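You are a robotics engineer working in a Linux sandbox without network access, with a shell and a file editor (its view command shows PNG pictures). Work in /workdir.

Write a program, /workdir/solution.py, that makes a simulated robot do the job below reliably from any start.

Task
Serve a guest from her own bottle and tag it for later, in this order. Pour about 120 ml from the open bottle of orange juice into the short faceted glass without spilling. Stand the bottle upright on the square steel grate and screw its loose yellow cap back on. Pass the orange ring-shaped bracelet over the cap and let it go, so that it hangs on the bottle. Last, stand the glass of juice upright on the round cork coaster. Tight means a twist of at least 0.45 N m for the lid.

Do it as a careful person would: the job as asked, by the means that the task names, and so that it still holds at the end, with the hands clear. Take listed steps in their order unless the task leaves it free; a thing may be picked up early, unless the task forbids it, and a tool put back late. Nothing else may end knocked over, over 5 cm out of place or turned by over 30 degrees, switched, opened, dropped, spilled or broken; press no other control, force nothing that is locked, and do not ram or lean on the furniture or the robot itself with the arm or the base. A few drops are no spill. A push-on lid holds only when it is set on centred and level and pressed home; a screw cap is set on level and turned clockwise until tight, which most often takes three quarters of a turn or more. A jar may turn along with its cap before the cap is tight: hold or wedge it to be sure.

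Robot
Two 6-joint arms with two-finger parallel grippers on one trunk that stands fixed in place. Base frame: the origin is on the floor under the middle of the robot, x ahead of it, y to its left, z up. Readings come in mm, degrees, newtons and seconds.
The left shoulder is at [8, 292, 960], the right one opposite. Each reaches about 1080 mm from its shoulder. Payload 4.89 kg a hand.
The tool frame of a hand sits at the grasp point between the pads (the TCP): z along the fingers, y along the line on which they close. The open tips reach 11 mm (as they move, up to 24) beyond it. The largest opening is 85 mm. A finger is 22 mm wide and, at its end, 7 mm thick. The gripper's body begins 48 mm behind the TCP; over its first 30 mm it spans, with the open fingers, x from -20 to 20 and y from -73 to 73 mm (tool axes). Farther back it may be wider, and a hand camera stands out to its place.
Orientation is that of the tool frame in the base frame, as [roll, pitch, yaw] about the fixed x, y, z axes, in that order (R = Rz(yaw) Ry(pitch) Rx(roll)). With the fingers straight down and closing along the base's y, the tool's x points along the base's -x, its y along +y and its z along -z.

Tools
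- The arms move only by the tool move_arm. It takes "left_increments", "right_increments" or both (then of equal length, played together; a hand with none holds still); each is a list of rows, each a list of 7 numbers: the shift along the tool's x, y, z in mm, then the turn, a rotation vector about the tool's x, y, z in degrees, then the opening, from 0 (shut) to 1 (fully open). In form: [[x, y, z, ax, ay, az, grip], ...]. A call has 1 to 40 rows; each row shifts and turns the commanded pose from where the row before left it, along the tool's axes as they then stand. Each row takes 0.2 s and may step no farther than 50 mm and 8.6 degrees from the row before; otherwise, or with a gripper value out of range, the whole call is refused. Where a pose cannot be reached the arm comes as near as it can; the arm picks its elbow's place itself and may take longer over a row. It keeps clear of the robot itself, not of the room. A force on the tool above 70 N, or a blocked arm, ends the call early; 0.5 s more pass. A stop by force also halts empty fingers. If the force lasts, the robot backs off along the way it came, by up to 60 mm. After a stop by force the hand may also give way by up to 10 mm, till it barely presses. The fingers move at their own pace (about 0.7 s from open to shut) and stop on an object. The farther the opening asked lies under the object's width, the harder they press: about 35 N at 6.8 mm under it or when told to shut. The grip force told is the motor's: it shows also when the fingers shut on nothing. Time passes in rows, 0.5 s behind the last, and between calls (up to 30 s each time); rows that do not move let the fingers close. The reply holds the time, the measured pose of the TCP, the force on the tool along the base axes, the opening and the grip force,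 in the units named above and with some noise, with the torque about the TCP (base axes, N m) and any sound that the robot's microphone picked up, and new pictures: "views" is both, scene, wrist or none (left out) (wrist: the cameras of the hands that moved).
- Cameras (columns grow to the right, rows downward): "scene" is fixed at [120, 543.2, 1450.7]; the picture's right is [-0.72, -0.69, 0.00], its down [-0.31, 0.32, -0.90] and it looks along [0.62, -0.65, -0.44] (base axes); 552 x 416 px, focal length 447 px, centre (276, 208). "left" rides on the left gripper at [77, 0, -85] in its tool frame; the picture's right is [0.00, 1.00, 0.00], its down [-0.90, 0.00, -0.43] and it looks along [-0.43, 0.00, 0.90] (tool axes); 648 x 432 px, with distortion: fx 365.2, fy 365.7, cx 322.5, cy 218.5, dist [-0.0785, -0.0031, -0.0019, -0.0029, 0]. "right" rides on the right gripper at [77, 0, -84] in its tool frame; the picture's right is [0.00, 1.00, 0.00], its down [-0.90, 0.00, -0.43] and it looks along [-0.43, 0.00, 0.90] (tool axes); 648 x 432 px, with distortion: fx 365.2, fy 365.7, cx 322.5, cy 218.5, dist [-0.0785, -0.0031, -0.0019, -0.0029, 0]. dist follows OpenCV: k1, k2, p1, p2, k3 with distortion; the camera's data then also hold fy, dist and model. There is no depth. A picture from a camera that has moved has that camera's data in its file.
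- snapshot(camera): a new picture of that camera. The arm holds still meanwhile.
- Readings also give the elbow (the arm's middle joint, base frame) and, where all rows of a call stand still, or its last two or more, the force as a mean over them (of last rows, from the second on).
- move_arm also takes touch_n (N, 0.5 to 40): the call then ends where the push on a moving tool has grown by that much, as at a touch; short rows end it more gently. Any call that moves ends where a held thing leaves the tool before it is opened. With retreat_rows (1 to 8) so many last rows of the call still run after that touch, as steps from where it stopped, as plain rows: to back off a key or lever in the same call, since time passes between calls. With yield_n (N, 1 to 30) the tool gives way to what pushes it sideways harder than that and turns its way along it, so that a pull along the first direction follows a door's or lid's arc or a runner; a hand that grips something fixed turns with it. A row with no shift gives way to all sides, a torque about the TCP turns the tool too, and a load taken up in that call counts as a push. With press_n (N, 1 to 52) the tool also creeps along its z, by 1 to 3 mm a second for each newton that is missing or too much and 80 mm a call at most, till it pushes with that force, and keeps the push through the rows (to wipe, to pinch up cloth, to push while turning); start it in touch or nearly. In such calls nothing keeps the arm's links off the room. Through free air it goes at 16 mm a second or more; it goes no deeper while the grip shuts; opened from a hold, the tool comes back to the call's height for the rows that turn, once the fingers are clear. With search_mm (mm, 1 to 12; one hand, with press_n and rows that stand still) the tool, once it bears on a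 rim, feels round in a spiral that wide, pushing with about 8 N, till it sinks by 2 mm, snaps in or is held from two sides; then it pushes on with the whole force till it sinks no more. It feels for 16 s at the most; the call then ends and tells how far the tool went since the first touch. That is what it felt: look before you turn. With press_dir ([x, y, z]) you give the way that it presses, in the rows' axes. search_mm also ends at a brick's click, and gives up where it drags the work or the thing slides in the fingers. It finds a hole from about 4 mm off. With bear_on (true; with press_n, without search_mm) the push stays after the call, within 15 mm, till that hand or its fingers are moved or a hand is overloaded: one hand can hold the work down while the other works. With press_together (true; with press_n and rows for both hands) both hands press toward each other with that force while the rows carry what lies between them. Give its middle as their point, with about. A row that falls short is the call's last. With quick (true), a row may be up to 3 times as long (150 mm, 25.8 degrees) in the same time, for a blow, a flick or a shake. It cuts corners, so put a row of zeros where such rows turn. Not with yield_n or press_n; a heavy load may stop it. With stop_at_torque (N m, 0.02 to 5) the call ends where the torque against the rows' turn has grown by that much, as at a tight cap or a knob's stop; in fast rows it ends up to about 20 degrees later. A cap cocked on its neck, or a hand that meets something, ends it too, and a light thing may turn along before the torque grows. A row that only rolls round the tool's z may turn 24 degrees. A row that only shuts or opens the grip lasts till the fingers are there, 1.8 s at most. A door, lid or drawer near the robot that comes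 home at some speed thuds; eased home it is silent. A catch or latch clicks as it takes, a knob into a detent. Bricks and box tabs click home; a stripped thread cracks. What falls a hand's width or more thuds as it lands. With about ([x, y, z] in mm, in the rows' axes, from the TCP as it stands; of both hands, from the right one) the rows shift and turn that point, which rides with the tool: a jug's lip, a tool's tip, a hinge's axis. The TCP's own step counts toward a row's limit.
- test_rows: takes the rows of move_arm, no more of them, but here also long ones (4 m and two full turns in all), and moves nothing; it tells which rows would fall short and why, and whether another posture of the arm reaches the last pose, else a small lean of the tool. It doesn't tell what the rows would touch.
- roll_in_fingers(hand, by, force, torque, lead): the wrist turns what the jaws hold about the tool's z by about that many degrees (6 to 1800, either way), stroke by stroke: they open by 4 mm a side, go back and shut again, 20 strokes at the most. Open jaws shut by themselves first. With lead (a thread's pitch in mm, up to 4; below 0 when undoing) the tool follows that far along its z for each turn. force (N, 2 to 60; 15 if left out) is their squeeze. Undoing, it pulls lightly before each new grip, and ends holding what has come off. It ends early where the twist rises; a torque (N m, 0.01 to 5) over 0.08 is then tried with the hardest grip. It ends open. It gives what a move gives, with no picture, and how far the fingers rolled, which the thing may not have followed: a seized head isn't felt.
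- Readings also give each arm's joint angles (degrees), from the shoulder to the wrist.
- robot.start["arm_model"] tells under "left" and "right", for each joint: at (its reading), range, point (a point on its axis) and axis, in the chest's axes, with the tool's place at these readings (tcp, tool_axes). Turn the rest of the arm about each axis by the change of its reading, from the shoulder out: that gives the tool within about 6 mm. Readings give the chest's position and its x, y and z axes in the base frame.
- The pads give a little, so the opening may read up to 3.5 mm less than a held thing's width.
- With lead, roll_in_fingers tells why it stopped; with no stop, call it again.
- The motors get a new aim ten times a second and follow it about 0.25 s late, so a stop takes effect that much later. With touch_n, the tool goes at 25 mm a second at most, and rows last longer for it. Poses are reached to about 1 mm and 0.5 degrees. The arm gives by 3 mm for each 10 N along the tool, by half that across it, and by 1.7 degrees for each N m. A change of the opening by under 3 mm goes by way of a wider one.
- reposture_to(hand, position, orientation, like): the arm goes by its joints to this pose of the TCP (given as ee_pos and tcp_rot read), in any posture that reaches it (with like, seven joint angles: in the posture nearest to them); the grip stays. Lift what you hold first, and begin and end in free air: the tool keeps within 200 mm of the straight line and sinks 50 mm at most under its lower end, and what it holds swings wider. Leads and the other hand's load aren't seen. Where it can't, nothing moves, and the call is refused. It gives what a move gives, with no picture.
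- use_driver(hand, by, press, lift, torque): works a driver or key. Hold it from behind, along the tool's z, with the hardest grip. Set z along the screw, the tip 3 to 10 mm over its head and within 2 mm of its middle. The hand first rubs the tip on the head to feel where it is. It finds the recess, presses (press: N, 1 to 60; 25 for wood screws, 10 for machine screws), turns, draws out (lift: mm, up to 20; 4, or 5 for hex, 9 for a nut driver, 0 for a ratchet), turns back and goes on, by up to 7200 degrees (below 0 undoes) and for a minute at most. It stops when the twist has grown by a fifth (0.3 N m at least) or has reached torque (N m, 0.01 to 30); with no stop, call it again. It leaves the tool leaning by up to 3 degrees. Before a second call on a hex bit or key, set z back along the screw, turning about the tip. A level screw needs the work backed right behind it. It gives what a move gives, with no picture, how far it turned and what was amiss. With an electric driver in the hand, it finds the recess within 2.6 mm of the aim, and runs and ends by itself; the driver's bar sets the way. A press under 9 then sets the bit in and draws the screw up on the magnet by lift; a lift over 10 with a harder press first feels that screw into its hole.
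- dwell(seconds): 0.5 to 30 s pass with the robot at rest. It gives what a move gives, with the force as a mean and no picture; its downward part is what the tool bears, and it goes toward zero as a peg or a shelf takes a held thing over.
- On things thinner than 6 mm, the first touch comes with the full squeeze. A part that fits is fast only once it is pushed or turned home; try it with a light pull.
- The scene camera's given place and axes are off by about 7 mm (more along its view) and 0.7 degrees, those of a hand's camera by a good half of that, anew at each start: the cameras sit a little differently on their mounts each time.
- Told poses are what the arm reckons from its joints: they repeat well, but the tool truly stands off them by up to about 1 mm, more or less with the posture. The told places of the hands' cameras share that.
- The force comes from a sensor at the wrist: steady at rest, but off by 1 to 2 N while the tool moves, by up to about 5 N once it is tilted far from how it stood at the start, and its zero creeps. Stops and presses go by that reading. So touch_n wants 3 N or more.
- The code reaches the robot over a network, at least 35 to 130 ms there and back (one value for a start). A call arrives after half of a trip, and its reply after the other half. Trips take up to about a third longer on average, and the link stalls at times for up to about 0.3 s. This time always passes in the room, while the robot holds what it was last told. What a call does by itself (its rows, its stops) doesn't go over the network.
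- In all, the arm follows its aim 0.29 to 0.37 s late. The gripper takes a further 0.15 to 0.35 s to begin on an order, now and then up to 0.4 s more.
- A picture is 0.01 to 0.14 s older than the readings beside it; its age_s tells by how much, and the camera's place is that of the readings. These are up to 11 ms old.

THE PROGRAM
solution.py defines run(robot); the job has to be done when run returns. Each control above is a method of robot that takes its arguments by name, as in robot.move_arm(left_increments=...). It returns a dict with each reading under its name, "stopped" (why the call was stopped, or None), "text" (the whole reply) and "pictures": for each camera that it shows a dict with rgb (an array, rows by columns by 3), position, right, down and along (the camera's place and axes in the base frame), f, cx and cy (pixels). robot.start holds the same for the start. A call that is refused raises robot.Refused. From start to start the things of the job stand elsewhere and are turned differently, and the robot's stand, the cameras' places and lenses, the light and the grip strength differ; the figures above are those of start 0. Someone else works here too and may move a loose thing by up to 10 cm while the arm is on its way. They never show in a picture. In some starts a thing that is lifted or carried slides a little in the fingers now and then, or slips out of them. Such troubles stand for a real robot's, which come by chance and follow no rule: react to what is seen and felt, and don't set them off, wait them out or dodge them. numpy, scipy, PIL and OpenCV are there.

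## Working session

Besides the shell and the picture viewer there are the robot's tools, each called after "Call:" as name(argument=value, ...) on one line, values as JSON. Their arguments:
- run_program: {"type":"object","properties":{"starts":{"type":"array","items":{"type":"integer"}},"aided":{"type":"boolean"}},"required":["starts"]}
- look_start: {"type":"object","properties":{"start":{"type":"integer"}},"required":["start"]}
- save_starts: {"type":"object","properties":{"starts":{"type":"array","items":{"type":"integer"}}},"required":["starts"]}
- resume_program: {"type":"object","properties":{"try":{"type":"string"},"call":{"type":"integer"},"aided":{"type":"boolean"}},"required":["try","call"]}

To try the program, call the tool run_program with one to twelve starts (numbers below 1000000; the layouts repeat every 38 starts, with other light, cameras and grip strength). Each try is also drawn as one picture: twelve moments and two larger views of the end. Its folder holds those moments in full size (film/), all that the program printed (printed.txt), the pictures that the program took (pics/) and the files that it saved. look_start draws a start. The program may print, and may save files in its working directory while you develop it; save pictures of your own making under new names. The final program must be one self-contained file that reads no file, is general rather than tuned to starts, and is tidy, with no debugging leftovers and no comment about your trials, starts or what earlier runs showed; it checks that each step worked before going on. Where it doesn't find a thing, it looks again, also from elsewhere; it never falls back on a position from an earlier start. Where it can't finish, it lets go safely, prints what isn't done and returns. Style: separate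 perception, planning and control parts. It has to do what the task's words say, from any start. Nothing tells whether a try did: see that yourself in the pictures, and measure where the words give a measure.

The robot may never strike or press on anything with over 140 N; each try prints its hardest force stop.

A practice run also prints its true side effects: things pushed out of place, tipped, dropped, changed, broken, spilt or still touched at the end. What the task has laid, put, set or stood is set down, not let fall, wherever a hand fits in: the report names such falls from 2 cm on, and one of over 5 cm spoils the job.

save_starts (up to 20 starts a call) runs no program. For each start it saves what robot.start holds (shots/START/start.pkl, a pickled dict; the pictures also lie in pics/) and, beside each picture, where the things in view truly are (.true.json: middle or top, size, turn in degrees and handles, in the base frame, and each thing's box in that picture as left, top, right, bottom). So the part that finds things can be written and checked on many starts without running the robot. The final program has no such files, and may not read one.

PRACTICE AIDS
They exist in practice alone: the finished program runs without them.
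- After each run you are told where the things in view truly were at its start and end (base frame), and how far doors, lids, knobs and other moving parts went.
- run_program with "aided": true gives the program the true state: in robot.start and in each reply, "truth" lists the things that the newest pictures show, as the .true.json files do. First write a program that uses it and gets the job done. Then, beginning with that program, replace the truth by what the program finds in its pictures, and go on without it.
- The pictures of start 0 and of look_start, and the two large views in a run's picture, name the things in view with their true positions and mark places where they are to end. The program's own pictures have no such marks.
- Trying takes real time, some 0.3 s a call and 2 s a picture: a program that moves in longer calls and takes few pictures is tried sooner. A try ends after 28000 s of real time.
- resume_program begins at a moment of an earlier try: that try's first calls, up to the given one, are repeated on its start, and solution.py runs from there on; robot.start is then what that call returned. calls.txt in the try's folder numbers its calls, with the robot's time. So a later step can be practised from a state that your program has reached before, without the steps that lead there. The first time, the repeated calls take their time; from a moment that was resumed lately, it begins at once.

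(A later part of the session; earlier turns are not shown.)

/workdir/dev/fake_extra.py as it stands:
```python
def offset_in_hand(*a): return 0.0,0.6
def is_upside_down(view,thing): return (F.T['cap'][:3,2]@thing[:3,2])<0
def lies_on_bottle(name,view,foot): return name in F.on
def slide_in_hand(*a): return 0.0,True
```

```bash
cd /workdir; cat src/e_control.py; cat src/g_job.py
```

```text
# ======================================================================================
# Control
# ======================================================================================

# The most that one row moves (mm, degrees), and whether moves start and end softly.
Pace = namedtuple("Pace", "shift turn soft")
BRISK = Pace(44.0, 8.0, False)
STEADY = Pace(24.0, 5.0, True)
GENTLE = Pace(12.0, 3.0, True)
PROBE = Pace(5.0, 2.0, False)
CREEP = Pace(1.6, 1.0, False)
ROWS_PER_CALL = 40


class Arms:
    """Moves the two arms along given poses and keeps their latest readings."""

    def __init__(self, robot):
        self.robot, self.readings = robot, robot.start
        self.models = {side: ArmModel(robot.start, side) for side in SIDES}
        self.command = {side: FULL_OPENING for side in SIDES}
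        self.load = {side: None for side in SIDES}

    def _call(self, control, **arguments):
        try:
            self.readings = getattr(self.robot, control)(**arguments)
        except self.robot.Refused as refusal:
            raise Trouble(f"{control} was refused: {refusal}") from refusal
        return self.readings["stopped"]

    def pose(self, side):
        pose = shift(self.readings[side + "_ee_pos"])
        pose[:3, :3] = Rotation.from_euler("xyz", self.readings[side + "_tcp_rot"], degrees=True).as_matrix()
        return pose

    def width(self, side):
        return self.readings[side + "_grip_width"]

    def force(self, side):
        return np.array(self.readings.get(side + "_mean force", self.readings[side + "_ft_force"]))

    def twist(self, side, point):
        """The torque on the tool about the upright through a point, in N m."""
        lever = (self.pose(side)[:3, 3] - point) / 1000
        return self.readings[side + "_torque"][2] + np.cross(lever, self.force(side))[2]

    def is_shut(self, side):
        return self.command[side] == 0

    def roll(self, side):
        return self.readings[side + "_joint angles"][6]

    def stance(self, side):
        flipped = self.readings[side + "_joint angles"][5] < 0
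        return Stance(side, flipped, self.width(side), self.load[side])

    def wait(self, seconds):
        self._call("dwell", seconds=seconds)

    def picture(self, side):
        return self.robot.snapshot(camera=side)["pictures"][side]

    def send(self, side, poses, **options):
        """One call that steps through the poses; tells why it stopped early, if it did."""
        rows, now = [], self.pose(side)
        for pose in poses:
            step = now[:3, :3].T @ (pose[:3, 3] - now[:3, 3])
            rows.append([*step.tolist(), *turn_between(now, pose).tolist(), self.command[side] / FULL_OPENING])
            now = pose
        return self._call("move_arm", **{side + "_increments": rows}, **options)

    def follow(self, side, path, pace, **options):
        """Goes along a path of poses at a pace; tells why it stopped early, if it did."""
        path = [self.pose(side), *path]
        spans = [max(np.linalg.norm(b[:3, 3] - a[:3, 3]) / pace.shift,
                     np.linalg.norm(turn_between(a, b)) / pace.turn, 1e-6) for a, b in zip(path, path[1:])]
        clock = np.concatenate([[0.0], np.cumsum(spans)])
        calls = math.ceil(clock[-1] / (ROWS_PER_CALL - 5))
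        count = math.ceil(clock[-1] / calls) + (4 if pace.soft else 0)
        row = np.arange(count) + 0.5
        speed = np.minimum(1, np.minimum(row, count - row) / 4) if pace.soft else np.ones(count)
        for call in range(calls):
            marks = np.interp((call + np.cumsum(speed) / speed.sum()) * clock[-1] / calls, clock, range(len(path)))
            legs = np.minimum(marks.astype(int), len(path) - 2)
            poses = [between(path[i], path[i + 1], [mark - i])[0] for i, mark in zip(legs, marks)]
            stopped = self.send(side, poses, **options)
            if stopped:
                return stopped
            self._make_good(side, poses[-1], 3.0)
        return None

    def _make_good(self, side, goal, tolerance):
        """Takes up what is left between the tool and its goal."""
        now = self.pose(side)
        off, turned = np.linalg.norm(goal[:3, 3] - now[:3, 3]), np.linalg.norm(turn_between(now, goal))
        if off > 20 or turned > 6:
            raise Trouble(f"the {side} arm fell short by {off:.0f} mm and {turned:.0f} degrees")
        if off > tolerance or turned > tolerance * 0.6:
            self.send(side, between(now, goal, (0.5, 1.0)))

    def move(self, side, path, pace, tolerance=3.0):
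        """Goes along a path that should be free, to within the tolerance."""
        stopped = self.follow(side, path, pace)
        if stopped:
            raise Trouble(f"the {side} arm was {stopped}")
        self._make_good(side, path[-1], tolerance)

    def feel(self, side, goal, newtons, pace=CREEP):
        """Creeps toward the goal until the tool meets something; tells whether it did."""
        stopped = self.follow(side, [goal], pace, touch_n=newtons)
        if stopped and "as much as was asked" not in stopped:
            raise Trouble(f"the {side} arm was {stopped}")
        return stopped is not None

    def screw(self, side, point, degrees, until=None):
        """Turns clockwise about the upright through a point; tells whether the twist stopped it.

        With a twist to go on `until`, it presses down as well, to follow the thread.
        """
        tool, count = self.pose(side), math.ceil(degrees / 5.0)
        up, about = tool[:3, :3].T @ UP, tool[:3, :3].T @ (point - tool[:3, 3])
        row = [0.0, 0.0, 0.0, *(-up * degrees / count).tolist(), self.command[side] / FULL_OPENING]
        options = dict(press_n=8.0, press_dir=(-up).tolist(), stop_at_torque=until) if until else {}
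        return bool(self._call("move_arm", **{side + "_increments": [row] * count}, about=about.tolist(), **options))

    def grip(self, side, opening):
        self.command[side] = float(np.clip(opening, 0.0, FULL_OPENING))
        self.send(side, [self.pose(side)])
        return self.width(side)

    def reposture(self, side, pose, flipped):
        joints = self.models[side].solve(pose[None], flipped)[0][0].tolist()
        angles = Rotation.from_matrix(pose[:3, :3]).as_euler("xyz", degrees=True)
        self._call("reposture_to", hand=side, position=pose[:3, 3].tolist(), orientation=angles.tolist(),
                   like=joints[:2] + [0.0] + joints[2:])
        if self.stance(side).flipped != flipped:
            raise Trouble(f"the {side} wrist did not change its posture")



# ======================================================================================
# The job
# ======================================================================================

PORTION = 120.0
TIGHT = 0.62                        # the twist that the cap is turned to, in N m
JUST_TIGHT = 0.5                    # enough if the fingers slip on the cap before that
THREAD_DEPTH = 2.8                  # how far the cap sinks as it is screwed on
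PECKS = 9
SETBACKS = 10


class Job:
    """The steps of the job, in their order, and what has been achieved."""

    def __init__(self, robot):
        self.bench = Bench(robot)
        self.arms = self.bench.arms
        self.achieved = set()

    def open_steps(self):
        steps = (("find the things", self.survey, "surveyed" in self.achieved),
                 ("pour the juice", self.pour, "poured" in self.achieved),
                 ("stand the bottle on the grate", self.stand_bottle, self.stands_on("bottle", "grate")),
                 ("set the cap on", self.set_cap_on, "cap" in self.achieved),
                 ("screw the cap tight", self.tighten_cap, "tight" in self.achieved),
                 ("hang the bracelet on the bottle", self.hang_bracelet, "ring" in self.achieved),
                 ("stand the glass on the coaster", self.serve_glass, self.stands_on("glass", "coaster")))
        return [(words, step) for words, step, done in steps if not done]

    def stands_on(self, name, base):
        places = self.bench.places
        return (name in places and base in places and name not in self.bench.lost
                and gap(places[name].foot, places[base].foot) < 20)

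    def survey(self):
        self.bench.survey()
        self.achieved.add("surveyed")

    # ---- pouring ----

    def pour(self):
        """Takes the bottle and pours the portion while the other hand watches the glass."""
        bench, arms = self.bench, self.arms
        bench.make_way(lambda room: plan_pour(room).cost, ("glass", "bottle"))
        side = bench.take("bottle", lambda room: plan_pour(room).grasp)
        watcher = other(side)
        bench.set_posture(watcher, True)
        for _ in range(ATTEMPTS):
            plan = plan_tipping(bench.room(), side, bench.held_grip(side))
            if not np.isfinite(plan.cost):
                raise Trouble("the bottle cannot be tipped over the glass")
            upright = pouring_frames(bench.places["glass"].foot, plan.heading, plan.sense, [0]) @ arms.load[side].tool
            if bench.confirm(watcher, "glass", 40.0, clear_of=upright):
                bench.travel(side, upright[0])
                bench.check_hold(side)
                bench.travel(watcher, plan.watch)
                if bench.spot(watcher, "glass") < 15:
                    return self.tip(side, plan)
        raise Trouble("the glass does not stay in one place")

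    def tip(self, side, plan):
        """Tips the bottle by what the other hand's camera sees in the glass, and rights it again."""
        bench, arms = self.bench, self.arms
        glass, tilt = bench.places["glass"].foot, 0.0

        def tip_to(goal, pace):
            nonlocal tilt
            tilts = np.linspace(tilt, goal, 2 + int(abs(goal - tilt) / 4))[1:]
            arms.move(side, pouring_frames(glass, plan.heading, plan.sense, tilts) @ arms.load[side].tool, pace)
            tilt = goal

        def measure():
            bench.juice = juice_in_glass(bench.view(other(side)), glass)
            return arms.readings["time"], tilt, bench.juice

        def fill():
            history = [measure()]
            while (step := pouring_step(history, PORTION)) is not None:
                if tilt + step > STEEPEST_TILT or len(history) > 80:
                    raise Trouble("the juice does not arrive in the glass")
                if len(history) % 4 == 1:
                    bench.check_hold(side)
                tip_to(tilt + step, BRISK)
                history.append(measure())

        try:
            tip_to(60.0, STEADY)
            for round_ in range(ATTEMPTS):
                fill()
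                last = tilt
                tip_to(last - 12, BRISK)
                arms.wait(3.0)
                if measure()[2] > PORTION - 10 - 2 * round_:
                    self.achieved.add("poured")
                    return
                tip_to(last - 0.5, STEADY)
            raise Trouble("the glass does not fill")
        finally:
            tip_to(0.0, STEADY)

    def stand_bottle(self):
        """Sets the bottle on the grate, turned so that a hand can hold it while the cap is tightened."""
        bench = self.bench
        side = bench.take("bottle", lambda room: plan_move(room, "bottle", top_of(room, "grate")))
        bench.put_on(side, "grate", tightening_costs(bench.room()))

    # ---- capping and tagging ----

    def fetch(self, name):
        """Brings the cap or the bracelet over the bottle's neck; gives the hand and its heading."""
        bench = self.bench
        bench.make_way(lambda room: plan_fetching(room, name).cost, (name,))
        side = bench.take(name, lambda room: plan_fetching(room, name))
        if name == "cap" and is_upside_down(bench.latest[side], bench.held_pose(side)):
            side = bench.turn_cap_over(side)
        lowering = plan_lowering(bench.room(), side, name, bench.held_grip(side))
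        if not np.isfinite(lowering.cost):
            raise Trouble(f"the {name} cannot be brought over the bottle")
        over = bench.places["bottle"].foot + (HEIGHT["bottle"] + 27) * UP
        bench.travel(side, frame(over, lowering.heading) @ self.arms.load[side].tool)
        return side, lowering.heading

    def leave_on_bottle(self, side, name):
        """Lets go of the cap or the bracelet and looks whether it stays on the bottle."""
        bench, foot = self.bench, self.bench.places["bottle"].foot
        bench.release(side)
        if not lies_on_bottle(name, bench.view(side), foot):
            bench.note_fall(name, frame(foot, 0.0))
            raise Trouble(f"the {name} is not to be seen on the bottle")
        self.achieved.add(name)

    def centre_on_neck(self, view):
        """Takes the open bottle's place from its collar in a view from above."""
        bottle = self.bench.places["bottle"]
        foot = find_collar(view, bottle.foot)
        if foot is None:
            self.bench.lost.add("bottle")
            raise Trouble("the neck is not where it was")
        self.bench.places["bottle"] = bottle._replace(foot=foot)

    def centre_on_cap(self, view, height):
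        """Takes the capped bottle's place from its cap, at that height over the seat; tells how far off it was."""
        bottle = self.bench.places["bottle"]
        cap = locate("cap", view, Place(seat_of(self.bench.room(), "cap") + height * UP, 0.0), 15.0)
        if cap is None:
            self.bench.lost.add("bottle")
            raise Trouble("the cap is not to be seen on the bottle")
        self.bench.places["bottle"] = bottle._replace(foot=np.append(cap.foot[:2], bottle.foot[2]))
        return gap(cap.foot, bottle.foot)

    def set_cap_on(self):
        """Lowers the cap over the neck, trying a little to one side whenever it catches on the rim."""
        bench, arms = self.bench, self.arms
        side, heading = self.fetch("cap")

        def seat():
            return frame(seat_of(bench.room(), "cap"), heading)

        def over_seat(spot, height):
            return seat() @ shift((*spot, height)) @ arms.load[side].tool

        for height in (40.0, 15.0):
            arms.move(side, [over_seat(peeking_spot(arms.load[side].tool), height)], GENTLE)
            self.centre_on_neck(bench.check_hold(side))
        misses = []
        while len(misses) < PECKS:
            spot = next_peck(misses)
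            arms.move(side, [over_seat(spot, 13.0)], PROBE)
            if not arms.feel(side, over_seat(spot, -7.0), 3.0):
                raise Trouble("the cap did not meet the neck")
            *spot, height = (np.linalg.inv(seat()) @ bench.held_pose(side))[:3, 3]
            if height < 3.5:
                return self.leave_on_bottle(side, "cap")
            misses.append(spot)
        arms.move(side, [over_seat((0, 0), 40.0)], GENTLE)
        raise Trouble("the cap does not go on")

    def tighten_cap(self):
        """One hand holds the bottle while the other turns the cap."""
        bench, arms = self.bench, self.arms
        bench.make_way(lambda room: plan_tightening(room).cost, ("glass", "ring"))
        holder = plan_tightening(bench.room()).side
        if holder is None:
            raise Trouble("there is no room to hold the bottle and turn its cap")
        side = other(holder)
        bench.set_posture(side, False)
        _, hold = bench.seize("bottle", lambda room: plan_holding(room, holder)
                              if self.stands_on("bottle", "grate") else NO_GRASP)
        bottle = arms.pose(holder) @ np.linalg.inv(hold)
        bench.places["bottle"] = Place(ground_under(bench.room(), bottle[:3, 3]), bearing(bottle[:3, 0]))
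        screw = plan_turning(bench.room(side), side)
        if not np.isfinite(screw.cost):
            raise Trouble("there is no room to turn the cap")

        def over_seat(height):
            return frame(seat_of(bench.room(), "cap") + height * UP, screw.first) @ screw.grip.tool

        arms.command[side] = screw.grip.opening
        bench.travel(side, over_seat(35.0))
        self.centre_on_cap(bench.view(side), 0.0)
        if arms.feel(side, over_seat(0.0), 8.0, PROBE):
            raise Trouble("the fingers met the cap")
        self.turn_cap(screw)
        self.achieved.add("tight")
        arms.grip(side, screw.grip.opening)
        bench.back_off(side, "cap", screw.grip.tool)
        arms.grip(holder, FULL_OPENING)
        bench.back_off(holder, "bottle", hold)
        self.centre_on_cap(bench.view(side), -THREAD_DEPTH)

    def turn_cap(self, screw):
        """Turns the cap clockwise, stroke by stroke: briskly while it runs free, then in small steps until tight."""
        arms, side, tool = self.arms, screw.side, screw.grip.tool
        seat, twists = seat_of(self.bench.room(), "cap"), []

        def cap():
            return arms.pose(side) @ np.linalg.inv(tool)

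        for _ in range(math.ceil(800 / (screw.first - screw.last))):
            idle = arms.twist(side, seat)
            arms.grip(side, 0.0)
            for _ in range(60):
                if not self.bench.grips(side, "cap") or cap()[2, 3] < seat[2] - THREAD_DEPTH - 5:
                    raise Trouble("the cap is not between the fingers")
                if not 5 < (left := (bearing(cap()[:3, 0]) - screw.last) % 360) < 340:
                    break
                if not twists or len(twists) > 4 and max(twists[-3:]) < 0.12:
                    twists = [0.0] if arms.screw(side, cap()[:3, 3], min(left, 190.0), until=0.2) else []
                    continue
                arms.screw(side, cap()[:3, 3], 4.0)
                twists.append(arms.twist(side, seat) - idle)
                if twists[-1] > TIGHT or len(twists) > 5 and min(twists[-5:]) > JUST_TIGHT:
                    return
            arms.grip(side, WIDTH["cap"] + 12)
            foot = np.append(seat[:2], cap()[2, 3])
            arms.move(side, frame(foot, np.linspace(screw.last, screw.first, 12)) @ tool, BRISK, 1.0)
        raise Trouble("the cap does not get tight")

    def hang_bracelet(self):
        """Lowers the bracelet over the cap until it meets the bottle's shoulder, and lets it go."""
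        bench, arms = self.bench, self.arms
        side, heading = self.fetch("ring")

        def over_seat(height):
            return frame(seat_of(bench.room(), "ring") + height * UP, heading) @ arms.load[side].tool

        self.centre_on_cap(bench.check_hold(side), -THREAD_DEPTH)
        arms.move(side, [over_seat(HEIGHT["bottle"] - SEAT["ring"] + 10)], GENTLE, 1.0)
        if not arms.feel(side, over_seat(15.0), 4.0, PROBE):
            arms.feel(side, over_seat(0.0), 3.0)
        if bench.held_pose(side)[2, 3] > seat_of(bench.room(), "ring")[2] + 30:
            arms.move(side, [over_seat(90.0)], GENTLE)
            raise Trouble("the bracelet caught on the cap")
        self.leave_on_bottle(side, "ring")

    def serve_glass(self):
        def plan(room):
            return plan_move(room, "glass", top_of(room, "coaster"))

        bench = self.bench
        bench.make_way(lambda room: plan(room).cost, ("glass",))
        side = bench.take("glass", plan)
        bench.put_on(side, "coaster")
        if coaster := locate("coaster", bench.latest[side], bench.places["coaster"], WITHIN_A_PUSH):
            bench.places["coaster"] = coaster
        else:
            bench.find(side, "coaster")

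    # ---- all in all ----

    def work(self):
        """Takes the first open step again and again, recovering from setbacks."""
        setbacks, shaken = 0, False
        for _ in range(40):
            if not self.open_steps() or setbacks > SETBACKS:
                return
            try:
                if shaken:
                    self.achieved |= self.bench.recover()
                shaken = False
                self.open_steps()[0][1]()
            except Exception as trouble:
                print(f"Setback: {trouble}.")
                setbacks, shaken = setbacks + 1, True

    def leave(self):
        """Sets down what is still held and takes the hands away."""
        for side in SIDES:
            for action in (self.bench.free_hands, lambda: self.arms.load[side] and self.bench.put_aside(side),
                           lambda: self.bench.park(side)):
                try:
                    action()
                except Exception as trouble:
                    print(f"While letting go: {trouble}.")


def run(robot):
    job = Job(robot)
    job.work()
    job.leave()
    for words, _ in job.open_steps():
        print(f"Not done: {words}.")
```

```bash
cd /workdir; cat src/f_bench.py
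```

```text
ATTEMPTS = 5
WITHIN_A_PUSH = 125.0               # how far from its known place a thing is looked for at first


class Bench:
    """The two arms at the counter and what is known of the things on it: looks, takes and puts."""

    def __init__(self, robot):
        self.arms = Arms(robot)
        self.mounts = {side: told_mount(robot.start["pictures"][side], self.arms.pose(side)) for side in SIDES}
        self.places = {}                # of the things that stand free
        self.lost = set()               # things that fell and have not been seen since
        self.floor = OVER_ALL_THINGS    # the arms stay above it
        self.juice = 0.0                # in the glass
        self.latest = {}                # each hand's last view

    # ---- getting about ----

    def room(self, side=None):
        """The counter as it is known; for one arm, with the other arm where it stands."""
        room = Room(self.arms.models, self.places, self.floor)
        return room.beside(self.arms.stance(other(side)), self.arms.pose(other(side))) if side else room

    def go_to_any(self, side, goals):
        """Goes round all that is known to the first of the poses that it can get to; tells whether it did."""
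        arms = self.arms
        for goal in goals:
            if close_to(arms.pose(side), goal):
                return True
            if (path := self.room(side).route(arms.stance(side), arms.pose(side), goal)) is not None:
                arms.move(side, path, STEADY if arms.load[side] else BRISK)
                return True
        return False

    def travel(self, side, goal):
        """Goes to a pose; if need be, the other hand makes room."""
        if not self.go_to_any(side, [goal]):
            self.park(other(side), clear_of=[goal])
            if not self.go_to_any(side, [goal]):
                raise Trouble(f"the {side} arm has no free way")

    def park(self, side, clear_of=()):
        """Takes a hand, if it is idle, out of the way, also of the poses that the other one is going to."""
        arms, room = self.arms, self.room(side)
        if arms.is_shut(side):
            return
        if len(clear_of):
            room = room.beside(arms.stance(other(side)), np.array(clear_of))
        poses = np.array(rest_poses(side, arms.stance(side).flipped))
        costs = room.cost(arms.stance(side), poses[:, None]) + 0.3 * np.arange(len(poses))
        self.go_to_any(side, poses[np.argsort(costs)])

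    def set_posture(self, side, flipped):
        if self.arms.stance(side).flipped != flipped:
            self.park(other(side))
            self.travel(side, flipping_pose(side, not flipped))
            self.arms.reposture(side, flipping_pose(side, flipped), flipped)

    # ---- looking ----

    def view(self, side):
        arms = self.arms
        view = View(arms.picture(side), arms.pose(side), arms.width(side), self.mounts[side])
        self.latest[side] = view.hide(self.other_arm_solids(side))
        return view

    def other_arm_solids(self, side):
        balls, load = self.room(side).balls, self.arms.load[other(side)]
        corners = unit(grid((1, 1, 1), 1))
        solids = [ball[:3] + ball[3] * corners for ball in balls if ball[3] > 0]
        return solids + ([solid_of(load.name, self.held_pose(other(side)))] if load else [])

    def look_of(self, name):
        return "served glass" if name == "glass" and self.juice > 30 else name

    def overview(self, side, stops):
        views = []
        for flipped, pose in stops:
            self.set_posture(side, flipped)
            self.travel(side, pose)
            views.append(self.view(side))
        self.park(side)
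        return views

    def survey(self):
        """Finds out how the cameras sit, and where all things are."""
        views = []
        self.park(SIDES[1])
        for side in SIDES:
            own = self.overview(side, survey_stops(side, 0))
            self.mounts[side] = mount_from_pads(own, self.mounts[side])
            views += [view.mounted(self.mounts[side]) for view in own]
        for name in ("bottle", "grate", "coaster", "cap", "ring", "glass"):
            self.search_counter(name, views)

    def search_counter(self, name, views):
        """Finds a thing anywhere on the counter, taking more pictures until the views show it."""
        bases = [None] + [n for n in BASES if n in self.places and name in self.lost]
        for round_ in range(1, 5):
            if views:
                score, place, clear = max((self.search_on(base, name, views) for base in bases), key=lambda r: r[0])
                if score >= 0.7 * LOOKS[self.look_of(name)].least:
                    self.note_place(name, place, clear)
                    self.floor = TABLE
                    return
            self.floor = OVER_ALL_THINGS
            for side in SIDES:
                if round_ < 4 and not self.arms.is_shut(side):
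                    views += self.overview(side, survey_stops(side, round_))
        raise Trouble(f"the {name} is nowhere to be seen")

    def search_on(self, base, name, views):
        """The score and place of a thing on a base or the bare counter, and the views with other things left out."""
        solids = [solid_of(n, frame(*p)) for n, p in self.places.items() if n not in (name, base)]
        clear, area = [view.without(solids) for view in views], WORK_AREA
        if base:
            x, y, z = top_of(self.room(), base)
            area = (x - RADIUS[base], y - RADIUS[base]), (x + RADIUS[base], y + RADIUS[base]), z
        place, score = search(self.look_of(name), clear, *area)
        return score, place, clear

    def note_place(self, name, place, views):
        """Enters where the views show a thing, on whatever lies under it there."""
        foot = ground_under(self.room().without(name), place.foot)
        if foot[2] != place.foot[2]:
            place = refine(self.look_of(name), views, Place(foot, place.yaw))[0]
        self.places[name] = place._replace(yaw=chip_yaw(views, place.foot)) if name == "ring" else place
        self.lost.discard(name)

    def spot(self, side, name, slack=0.0):
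        """One look at a thing from where the hand is; tells how far it is from where it was thought to be.

        Within the slack, its known place stands.
        """
        view, known = self.view(side), self.places[name]
        in_front = [solid_of(n, frame(*p)) for n, p in self.places.items()
                    if HEIGHT[n] > max(50, HEIGHT[name]) and (n == "bottle" or self.juice > 30)
                    and gap(p.foot, view.eye) < gap(known.foot, view.eye) + 20]
        place = locate(self.look_of(name), view.without(in_front), known, WITHIN_A_PUSH)
        if place is None:
            return np.inf
        off = gap(place.foot, known.foot)
        if off >= slack:
            self.note_place(name, place._replace(yaw=known.yaw) if name == "bottle" and off < 12 else place, [view])
        return off

    def go_to_see(self, side, target, pitch, distance, clear_of=()):
        """Brings a hand's camera to where it sees a point well; tells whether it could."""
        arms, room = self.arms, self.room(side)
        if len(clear_of):
            room = room.beside(arms.stance(other(side)), np.array(clear_of))
        return self.go_to_any(side, plan_look(room, arms.stance(side), arms.pose(side), target, pitch, distance)[:6])

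    def middle_of(self, name):
        return self.places[name].foot + min(HEIGHT[name] / 2, 60) * UP

    def confirm(self, side, name, pitch, slack=0.0, clear_of=()):
        """Has an idle hand look whether a thing still stands about where it did; if not, finds it."""
        known = self.places[name]
        in_view = any(self.go_to_see(side, self.middle_of(name), pitch, 330.0, poses) for poses in (clear_of, ()))
        if not in_view or not np.isfinite(self.spot(side, name, slack)):
            self.find(side, name)
        return gap(self.places[name].foot, known.foot) < 15

    def find(self, side, name):
        """Looks for a thing that is not where it was thought to be: from above, then all over the counter."""
        views = []
        for hand, pitch, distance in ((side, 60, 430), (other(side), 60, 430), (side, 42, 470)):
            if len(views) < 2 and not self.arms.is_shut(hand):
                if self.go_to_see(hand, self.middle_of(name), pitch, distance):
                    views.append(self.view(hand))
        self.search_counter(name, views)

    def is_on_bottle(self, side, name):
        """Has an idle hand look whether the cap or the bracelet lies on the bottle."""
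        foot = self.places["bottle"].foot
        self.set_posture(side, False)
        return (self.go_to_see(side, foot + SEAT[name] * UP, 60.0, 230.0)
                and lies_on_bottle(name, self.view(side), foot))

    def nearest_hand(self, name):
        return min(SIDES, key=lambda side: gap(self.arms.pose(side)[:3, 3], self.places[name].foot))

    # ---- taking ----

    def held_pose(self, side):
        return self.arms.pose(side) @ np.linalg.inv(self.arms.load[side].tool)

    def held_grip(self, side):
        name, tool = self.arms.load[side]
        flipped = self.arms.stance(side).flipped
        roll = np.sign(self.arms.roll(side)) if name in VESSELS and not flipped else 0
        return Grip(flipped, tool, min(FULL_OPENING, WIDTH[name] + 24), 0.0, roll)

    def grips(self, side, name):
        return abs(self.arms.width(side) - WIDTH[name]) < WIDTH_SLACK

    def holds(self, side):
        load = self.arms.load[side]
        return load is not None and self.arms.width(side) > WIDTH[load.name] - WIDTH_SLACK

    def hand_with(self, name):
        return next((side for side, load in self.arms.load.items() if load and load.name == name), None)

    def take(self, name, plan):
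        """Has a hand lift a thing, unless one holds it already; gives that hand."""
        if not self.hand_with(name):
            side, tool = self.seize(name, plan)
            self.arms.load[side] = Load(name, tool)
            height = self.places.pop(name).foot[2] + LIFT
            for _ in range(2):
                if (missing := height - self.held_pose(side)[2, 3]) > 8:
                    self.arms.move(side, [shift(missing * UP) @ self.arms.pose(side)], GENTLE)
                    self.check_hold(side)
        return self.hand_with(name)

    def seize(self, name, plan):
        """Closes a hand on a thing in the way that `plan` finds best; gives the hand and its pose on the thing."""
        arms = self.arms
        for _ in range(ATTEMPTS):
            grasp = plan(self.room())
            if not np.isfinite(grasp.cost):
                raise Trouble(f"there is no way to take the {name}")
            side, heading = grasp.side, self.reach(name, grasp)
            if heading is None:
                continue
            tool = np.linalg.inv(frame(self.places[name].foot, heading)) @ arms.pose(side)
            tool[1, 3] = 0.0
            arms.grip(side, 0.0)
            if self.grips(side, name):
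                return side, self.true_hold(side, name, tool)
            arms.grip(side, grasp.grip.opening)
            self.back_off(side, name, tool)
            self.find(side, name)
        raise Trouble(f"the {name} could not be taken")

    def true_hold(self, side, name, tool):
        """The tool's pose on a thing that it has just closed on, with the depth of the grip taken from a look."""
        if name == "glass":
            return tool
        thing = self.arms.pose(side) @ np.linalg.inv(tool)
        ahead, score = offset_in_hand(name, self.view(side), thing, np.eye(3)[0], (-10, 10))
        return shift((-ahead, 0, 0)) @ tool if score > 0.3 else tool

    def reach(self, name, grasp):
        """Brings the open fingers round a thing, looking on the way; gives the heading, or None to plan anew."""
        arms, side, grip, heading = self.arms, grasp.side, grasp.grip, grasp.heading
        far, near, *_, hold = approach(name, grip.tool)

        def pose(step):
            return frame(self.places[name].foot, heading) @ step

        self.set_posture(side, grip.flipped)
        self.park(other(side), clear_of=[pose(far), pose(hold)])
        arms.command[side] = grip.opening
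        self.travel(side, pose(far))
        start = arms.pose(side)
        for step, slack in ((near, 20.0), (hold, 10.0)):
            off = self.spot(side, name)
            heading = plan_grasp(self.room(side), side, name, grip, heading).heading if off <= slack else None
            if heading is None:
                break
            if step is near:
                arms.move(side, [pose(near)], GENTLE, 1.0)
            elif not arms.feel(side, pose(hold), 8.0, PROBE):
                return heading
        arms.move(side, [start], GENTLE)
        if not np.isfinite(off) or off > 20 and name == "bottle":
            self.find(side, name)
        return None

    def follow_slide(self, side):
        """Looks how far down a hand's thing has slid in the fingers; tells whether it still sits well."""
        name, tool = self.arms.load[side]
        if not self.holds(side):
            raise Trouble(f"the {name} slipped out")
        slide, sits_well = slide_in_hand(name, self.view(side), self.held_pose(side))
        self.arms.load[side] = Load(name, shift(-slide * UP) @ tool)
        return sits_well

    def check_hold(self, side):
        """Makes sure that a hand's thing sits well enough to work with; gives the view."""
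        if not self.follow_slide(side):
            raise Trouble(f"the {self.arms.load[side].name} sits badly in the fingers")
        return self.latest[side]

    def turn_cap_over(self, giver):
        """Passes the cap, held upside down, to the other hand, which takes it by its top; gives that hand."""
        arms, taker, grip = self.arms, other(giver), GRIPS["cap"][0]
        self.set_posture(taker, False)
        arms.command[taker] = grip.opening
        for give, (ready, *_, take) in itertools.islice(plan_handovers(self.room(), giver, arms.load[giver].tool), 8):
            self.park(taker, clear_of=[give])
            if not self.go_to_any(giver, [give]):
                continue
            self.check_hold(giver)
            if self.go_to_any(taker, [ready]):
                if arms.feel(taker, take, 8.0, PROBE):
                    raise Trouble("the fingers met the cap")
                arms.grip(taker, 0.0)
                if not self.grips(taker, "cap"):
                    raise Trouble("the other hand missed the cap")
                arms.load[taker] = Load("cap", grip.tool)
                self.release(giver)
                arms.load[taker] = Load("cap", self.true_hold(taker, "cap", grip.tool))
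                self.park(giver)
                return taker
        raise Trouble("the cap cannot be passed from hand to hand")

    # ---- putting ----

    def back_off(self, side, name, tool):
        """Draws the open fingers away from a thing, the way they came."""
        thing = self.arms.pose(side) @ np.linalg.inv(tool)
        first, *rest = thing @ approach(name, tool)[-2::-1]
        room, stance = self.room(), self.arms.stance(side)
        self.arms.move(side, [first, *itertools.takewhile(lambda pose: room.in_reach(stance, pose), rest)], GENTLE)

    def release(self, side):
        """Opens the hand, leaving its thing where it is, and backs off."""
        arms, (name, tool) = self.arms, self.arms.load[side]
        arms.grip(side, self.held_grip(side).opening)
        arms.load[side] = None
        self.back_off(side, name, tool)

    def landing(self, side, foot, extra=0.0):
        """Poses of the hand for setting its thing down: over the foot point, then on its way out."""
        name, grip = self.arms.load[side].name, self.held_grip(side)
        placing = plan_setting_down(self.room(), side, name, grip, foot, extra)
        if not np.isfinite(placing.cost):
            raise Trouble(f"there is no way to set the {name} down")
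        return frame(foot, placing.heading) @ np.array([shift(LIFT * UP) @ grip.tool, *approach(name, grip.tool)])

    def lower(self, side):
        """Lowers the held thing; tells whether it came to stand on what should be under it."""
        foot = self.held_pose(side)[:3, 3]
        drop = foot[2] - ground_under(self.room(), foot)[2]
        return self.arms.feel(side, shift(-(drop + 10) * UP) @ self.arms.pose(side), 4.0)

    def let_stand(self, side):
        """Lets go of a thing that stands, and looks whether it stayed."""
        name, thing = self.arms.load[side].name, self.held_pose(side)
        self.places[name] = Place(ground_under(self.room(), thing[:3, 3]), bearing(thing[:3, 0]))
        self.release(side)
        if not np.isfinite(self.spot(side, name, slack=6.0)):
            self.find(side, name)

    def put_at(self, side, foot):
        self.travel(side, self.landing(side, foot)[0])
        self.follow_slide(side)
        if not self.lower(side):
            raise Trouble(f"the {self.arms.load[side].name} met nothing to stand on")
        self.let_stand(side)

    def put_on(self, side, base, extra=0.0):
        """Sets the held thing on the grate or coaster, which the other hand keeps an eye on."""
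        watcher, doubted = other(side), False

        def base_has_stayed():
            return doubted or looks_the_same(before, self.view(watcher), base, self.places[base].foot)

        for _ in range(ATTEMPTS):
            if gap(self.held_pose(side)[:3, 3], self.places[base].foot) < RADIUS[base] + 20:
                self.go_to_any(side, plan_standing_off(self.room(side), self.arms.stance(side), self.arms.pose(side)))
            ways = self.landing(side, top_of(self.room(), base), extra)
            if not self.confirm(watcher, base, 55.0, 15.0, ways):
                doubted = False
                continue
            before = self.latest[watcher]
            self.travel(side, ways[0])
            self.follow_slide(side)
            if base_has_stayed():
                if self.lower(side) and base_has_stayed():
                    return self.let_stand(side)
                self.arms.move(side, ways[:1], GENTLE)
            doubted = True
        raise Trouble(f"the {base} does not stay in one place")

    def put_aside(self, side):
        """Sets the held thing down on the nearest clear spot that the hand gets to."""
        name, room = self.arms.load[side].name, self.room()
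        below = np.append(self.held_pose(side)[:2, 3], TABLE)
        spots = sorted(free_spots(room, name), key=lambda spot: gap(spot, below))
        if spots and gap(spots[0], below) < 90 and elbow_room(room, name, below) > 20:
            spots.insert(0, below)
        for spot in spots:
            if plan_setting_down(room, side, name, self.held_grip(side), spot).cost < AWKWARD / 2:
                return self.put_at(side, spot)
        raise Trouble(f"there is no room to set the {name} down")

    def make_way(self, judge, names):
        """Moves one of the things to a better spot if the step that `judge` prices is too awkward as they stand."""
        if (cost := judge(self.room())) > AWKWARD:
            for name in names:
                relayed, spot = plan_relay(self.room(), name, judge)
                if relayed + 2 < cost:
                    return self.put_at(self.take(name, lambda room: plan_move(room, name, spot)), spot)

    # ---- after a setback ----

    def note_fall(self, name, pose):
        """Enters a thing as lost, somewhere below the pose that it last had."""
        self.places[name] = Place(ground_under(self.room(), pose[:3, 3]), bearing(pose[:3, 0]))
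        self.lost.add(name)

    def free_hands(self):
        """Opens the hands that carry nothing and draws them out of whatever they are close to."""
        arms = self.arms
        for side in SIDES:
            if self.holds(side):
                continue
            if arms.load[side]:
                self.note_fall(arms.load[side].name, self.held_pose(side))
                arms.load[side] = None
            arms.grip(side, FULL_OPENING)
            here, room = arms.pose(side), self.room(side)
            if not np.isfinite(room.cost(arms.stance(side), here[None, None])[0]):
                ways = np.array([here @ shift((0, 0, -back)) for back in (60, 100, 30)] + [shift(70 * UP) @ here])
                ways = ways[room.in_reach(arms.stance(side), ways)]
                if len(ways):
                    arms.move(side, [ways[room.cost(arms.stance(side), ways[:, None]).argmin()]], GENTLE)

    def recover(self):
        """Gets the hands clear, finds what has gone astray, and sets down what is still held.

        Gives the names of the things that have come to lie on the bottle.
        """
        self.arms.wait(2.0)
        self.free_hands()
        on_bottle = set()
        for name in sorted(self.lost):
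            side, over_bottle = self.nearest_hand(name), gap(self.places[name].foot, self.places["bottle"].foot) < 90
            if name in SEAT and over_bottle and self.is_on_bottle(side, name):
                on_bottle.add(name)
                self.lost.remove(name)
                del self.places[name]
            else:
                self.find(side, name)
        for side in SIDES:
            if self.arms.load[side]:
                self.put_aside(side)
        return on_bottle
```

```bash
cd /workdir; cat dev/build.py; cat dev/trace.py | head -80; cat dev/spy.py | head -60; (python dev/fake.py 1 0 0 $(seq 0 18) > dev/f0.txt 2>&1 &) ; python dev/fake.py 1 0 0 $(seq 19 37) > dev/f1.txt 2>&1; sleep 15; cat dev/f0.txt dev/f1.txt | cut -c1-200 | tail -60
```

```text
import sys,glob
extra=sys.argv[1:]
parts=sorted(glob.glob('/workdir/src/*.py'))
s=''.join(open(p).read() for p in parts)+''.join(open(f'/workdir/dev/{e}.py').read() for e in extra)
open('/workdir/solution.py','w').write(s)
compile(s,'solution.py','exec'); print(len(s.splitlines()),'lines')

WEIGH = False
def _wrap(cls, meth, after):
    f = getattr(cls, meth)
    def g(self, *a, **k):
        r = f(self, *a, **k); after(self, r, *a, **k); return r
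    setattr(cls, meth, g)
def _n(): return sum(e['call'] != 'note' for e in LOG) - 1
def _t(b): return '%4.0f #%d' % (b.arms.readings['time'], _n())
def _err(b, name):
    if name not in TRUTH or name not in b.places: return ''
    p, t = b.places[name], TRUTH[name]
    return 'err %s' % (p.foot[:2] - t['centre'][:2]) + (' yaw %.0f' % wrap(p.yaw - t['yaw'], 90) if name == 'bottle' else '') + (' TILT %s' % t['tilt'] if t.get('tilt', 0) > 2 else '')
def _spot(b, r, side, name, *a, **k):
    note(what='spot', name=name, place=tuple(b.places[name]), off=r, juice=b.juice, n=_n())
    print(_t(b), 'spot', side[0], name, 'off %.1f' % r, _err(b, name), 'MOVED?' if r > 12 else '')
_wrap(Bench, 'spot', _spot)
_wrap(Bench, 'search_counter', lambda b, r, name, views: print(_t(b), 'found', name, b.places[name].foot, _err(b, name)))
_wrap(Bench, 'seize', lambda b, r, name, plan: print(_t(b), 'seized', name, r[0], 'dip %.0f' % math.degrees(math.asin(min(1, -r[1][2, 2]))), 'width', b.arms.width(r[0]), 'force', b.arms.readings[r[0] + '_grasp_force']))
def _hold(b, r, side):
    name = b.arms.load[side].name; note(what='hold', side=side, load=tuple(b.arms.load[side]), n=_n())
    t = LOG[-2]['truth'].get(name) if 'truth' in LOG[-2] else None
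    if t:
        P = b.held_pose(side); d = np.array(t['centre']) - (P[:3, 3] + P[:3, 2] * t['size'][2] / 2); tilt = math.degrees(math.acos(np.clip(P[2, 2], -1, 1)))
        print(_t(b), 'hold', name, 'true-believed', d, 'tilt %s/%.0f' % (t['tilt'], tilt), '' if r else 'BADLY', 'SLID?' if np.linalg.norm(d) > 4 or abs(t['tilt'] - tilt) > 2.5 else '')
_wrap(Bench, 'follow_slide', _hold)
_wrap(Bench, 'survey', lambda b, r: note(what='mounts', mounts=b.mounts))
_ps = pouring_step
def pouring_step(history, portion):
    r = _ps(history, portion); print(' %.1f:%.0f' % history[-1][1:], end='' if r is not None else '\n'); return r
def _weigh(arms, side):
    arms.wait(1.0); arms.wait(2.5); return arms.force(side)[2]
if WEIGH:
    _reach = Bench.reach
    def _reach2(b, name, grasp):
        r = _reach(b, name, grasp)
        if r is not None and name in VESSELS: b.w0 = _weigh(b.arms, grasp.side)
        return r
    Bench.reach = _reach2
    _take = Bench.take
    def _take2(b, name, plan):
        had = b.hand_with(name); side = _take(b, name, plan)
        if not had and name in VESSELS: print('WEIGHT lifted %s %.0f g, seen %.0f' % (name, (b.w0 - _weigh(b.arms, side)) / 9.81 * 1000, b.juice))
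        return side
    Bench.take = _take2
    _lower = Bench.lower
    def _lower2(b, side):
        if b.arms.load[side].name in VESSELS: b.w0 = _weigh(b.arms, side)
        return _lower(b, side)
    Bench.lower = _lower2
    _ls = Bench.let_stand
    def _ls2(b, side):
        name = b.arms.load[side].name; _ls(b, side)
        if name in VESSELS: print('WEIGHT stood %s %.0f g, seen %.0f' % (name, (_weigh(b.arms, side) - b.w0) / 9.81 * 1000, b.juice))
    Bench.let_stand = _ls2
_np = next_peck
def next_peck(misses):
    r = _np(misses); print('peck aim', r, 'after', np.array(misses[-1:])); return r
_rel = Bench.release
def _rel2(b, side):
    name = b.arms.load[side].name
    if name in SEAT and 'bottle' in b.places:
        P = b.held_pose(side); print(_t(b), 'release', name, 'at', P[:3, :3].T @ (P[:3, 3] - seat_of(b.room(), name)))
    _rel(b, side)
Bench.release = _rel2
def _true(name): return TRUTH[name]['centre'] + [TRUTH[name]['tilt']] if name in TRUTH else ''
_wrap(Job, 'centre_on_neck', lambda j, r, view: print(_t(j.bench), 'collar', _err(j.bench, 'bottle')))
_wrap(Job, 'centre_on_cap', lambda j, r, view, h: print(_t(j.bench), 'cap seen, off %.1f' % r, _err(j.bench, 'bottle'), _true('cap')))
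_wrap(Arms, 'screw', lambda a, r, side, point, degrees, until=None: print('  screw %.0f%s tz %.2f z %.1f roll %.0f' % (degrees, ' STOP' if r else '', a.twist(side, point), a.pose(side)[2, 3], a.roll(side)), a.force(side)))
_lts = looks_the_same
def looks_the_same(before, after, name, foot):
    points = foot + np.insert(grid((2.0, 2.0), int(0.45 * RADIUS[name]) + 4), 2, HEIGHT[name], axis=1)
    a, b = (view.sample(fine_detail, points) for view in (before, after)); seen = np.isfinite(a + b)
    r = _lts(before, after, name, foot); print('same?', name, r, 'seen %.2f corr %.2f' % (seen.mean(), np.corrcoef(a[seen], b[seen])[0, 1] if seen.sum() > 9 else 0), '' if r else 'MOVED?'); return r
_lob = lies_on_bottle
def lies_on_bottle(name, view, foot):
    r = _lob(name, view, foot); p, s = refine(name, [view], Place(foot + SEAT[name] * UP, 0.0)); print('on bottle?', name, r, 'score %.2f off %.1f' % (s, gap(p.foot, foot))); return r
_iud = is_upside_down
def is_upside_down(view, cap):
    r = _iud(view, cap); print('upside down?', r, _true('cap')); return r


# ---- development only: records every call ----
import pickle as _pickle, sys as _sys, time as _time, traceback as _tb
np.set_printoptions(precision=1, suppress=True, linewidth=200)
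LOG = []
TRUTH = {}
_KEY = {'bottle': 'bottle', 'glass': 'glass', 'grate': 'grate', 'bracelet': 'ring', 'coaster': 'coaster', 'lid': 'cap'}
def note(**kw):
    LOG.append(dict(call='note', **kw))
class Spy:
    def __init__(s, robot):
        s._r = robot; s.start = robot.start; s.Refused = robot.Refused
        s._take('start', {}, robot.start)
    def _take(s, name, kw, r):
        tags = []; f = _sys._getframe(2)
        while f and len(tags) < 9:
            if f.f_code.co_name == 'run': break
            n = f.f_locals.get('name'); tags.append(f.f_code.co_name + (':' + n if isinstance(n, str) else '')); f = f.f_back
        truth = r.get('truth') or []
        truth = {_KEY.get(t['name'].split()[-1], t['name']): t for t in (truth['things'] if isinstance(truth, dict) else truth)}
        if r.get('pictures'): TRUTH.update(truth)
        rr = {k: v for k, v in r.items() if k not in ('pictures', 'truth')}
        pics = {c: {k: v for k, v in p.items() if k != 'rgb'} for c, p in (r.get('pictures') or {}).items()}
        LOG.append(dict(call=name, kw=kw, r=rr, pics=pics, truth=truth, tags=tags[::-1], wall=_time.time(), cpu=_time.process_time()))
    def __getattr__(s, name):
        def call(**kw):
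            r = getattr(s._r, name)(**kw); s._take(name, kw, r); return r
        return call
_real_run = run
def run(robot):
    try:
        _real_run(Spy(robot))
    except Exception:
        print(_tb.format_exc())
    finally:
        _pickle.dump(LOG, open('log.pkl', 'wb'))
        calls = [e for e in LOG if e['call'] != 'note']
        print('calls', len(calls), 'pics', sum(len(e['pics']) for e in calls), 'wall %.0f cpu %.0f' % (calls[-1]['wall'] - calls[0]['wall'], calls[-1]['cpu'] - calls[0]['cpu']), 'sim', [e['r']['time'] for e in calls if 'time' in e['r']][-1])
0 ok ml 121 t 301 calls 121 cpu 6  
1 ok ml 121 t 378 calls 158 cpu 8  
2 ok ml 121 t 305 calls 123 cpu 6  
3 ok ml 121 t 312 calls 125 cpu 6  
4 ok ml 121 t 336 calls 138 cpu 6  
5 ok ml 121 t 330 calls 130 cpu 7  
6 ok ml 121 t 316 calls 125 cpu 7  
7 ok ml 121 t 361 calls 141 cpu 7  
8 ok ml 121 t 319 calls 130 cpu 8  
9 ok ml 121 t 318 calls 130 cpu 6  
10 ok ml 121 t 313 calls 126 cpu 6  
11 ok ml 121 t 316 calls 125 cpu 6  
12 ok ml 121 t 328 calls 130 cpu 6  
13 ok ml 121 t 305 calls 123 cpu 6  
14 ok ml 121 t 302 calls 121 cpu 6  
15 ok ml 121 t 314 calls 126 cpu 7  
16 ok ml 121 t 320 calls 133 cpu 6  
17 ok ml 121 t 341 calls 135 cpu 8  
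18 ok ml 121 t 310 calls 128 cpu 6  
19 ok ml 121 t 321 calls 125 cpu 6  
20 ok ml 121 t 311 calls 123 cpu 6  
21 ok ml 121 t 345 calls 136 cpu 7  
22 ok ml 121 t 313 calls 122 cpu 6  
23 ok ml 121 t 313 calls 124 cpu 7  
24 ok ml 121 t 304 calls 122 cpu 6  
25 ok ml 121 t 325 calls 130 cpu 7  
26 ok ml 121 t 297 calls 121 cpu 6  
27 ok ml 121 t 320 calls 130 cpu 7  
28 ok ml 121 t 313 calls 123 cpu 7  
29 ok ml 121 t 346 calls 135 cpu 6  
30 ok ml 121 t 328 calls 131 cpu 7  
31 ok ml 121 t 300 calls 121 cpu 6  
32 ok ml 121 t 296 calls 121 cpu 6  
33 ok ml 121 t 320 calls 130 cpu 7  
34 ok ml 121 t 319 calls 130 cpu 7  
35 ok ml 121 t 323 calls 130 cpu 7  
36 ok ml 121 t 317 calls 124 cpu 6  
37 ok ml 121 t 313 calls 126 cpu 7  
```

```bash
cd /workdir; ls runs | sed 's/_start/ /' | awk '{printf "%s:%d ", $1, $2%38} END {print ""}'; python dev/build.py spy trace
```

```text
003:0 004:2 005:2 006:2 007:2 008:0 008:1 008:10 008:11 008:2 008:3 008:4 008:5 008:6 008:7 008:8 008:9 009:0 009:2 009:5 010:10 010:2 010:3 010:8 011:1 011:2 011:3 011:8 012:1 012:20 012:3 012:8 013:12 013:22 013:31 013:4 014:15 014:27 014:33 014:4 015:0 015:1 015:5 015:7 015:13 015:14 015:19 015:34 
2358 lines
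```

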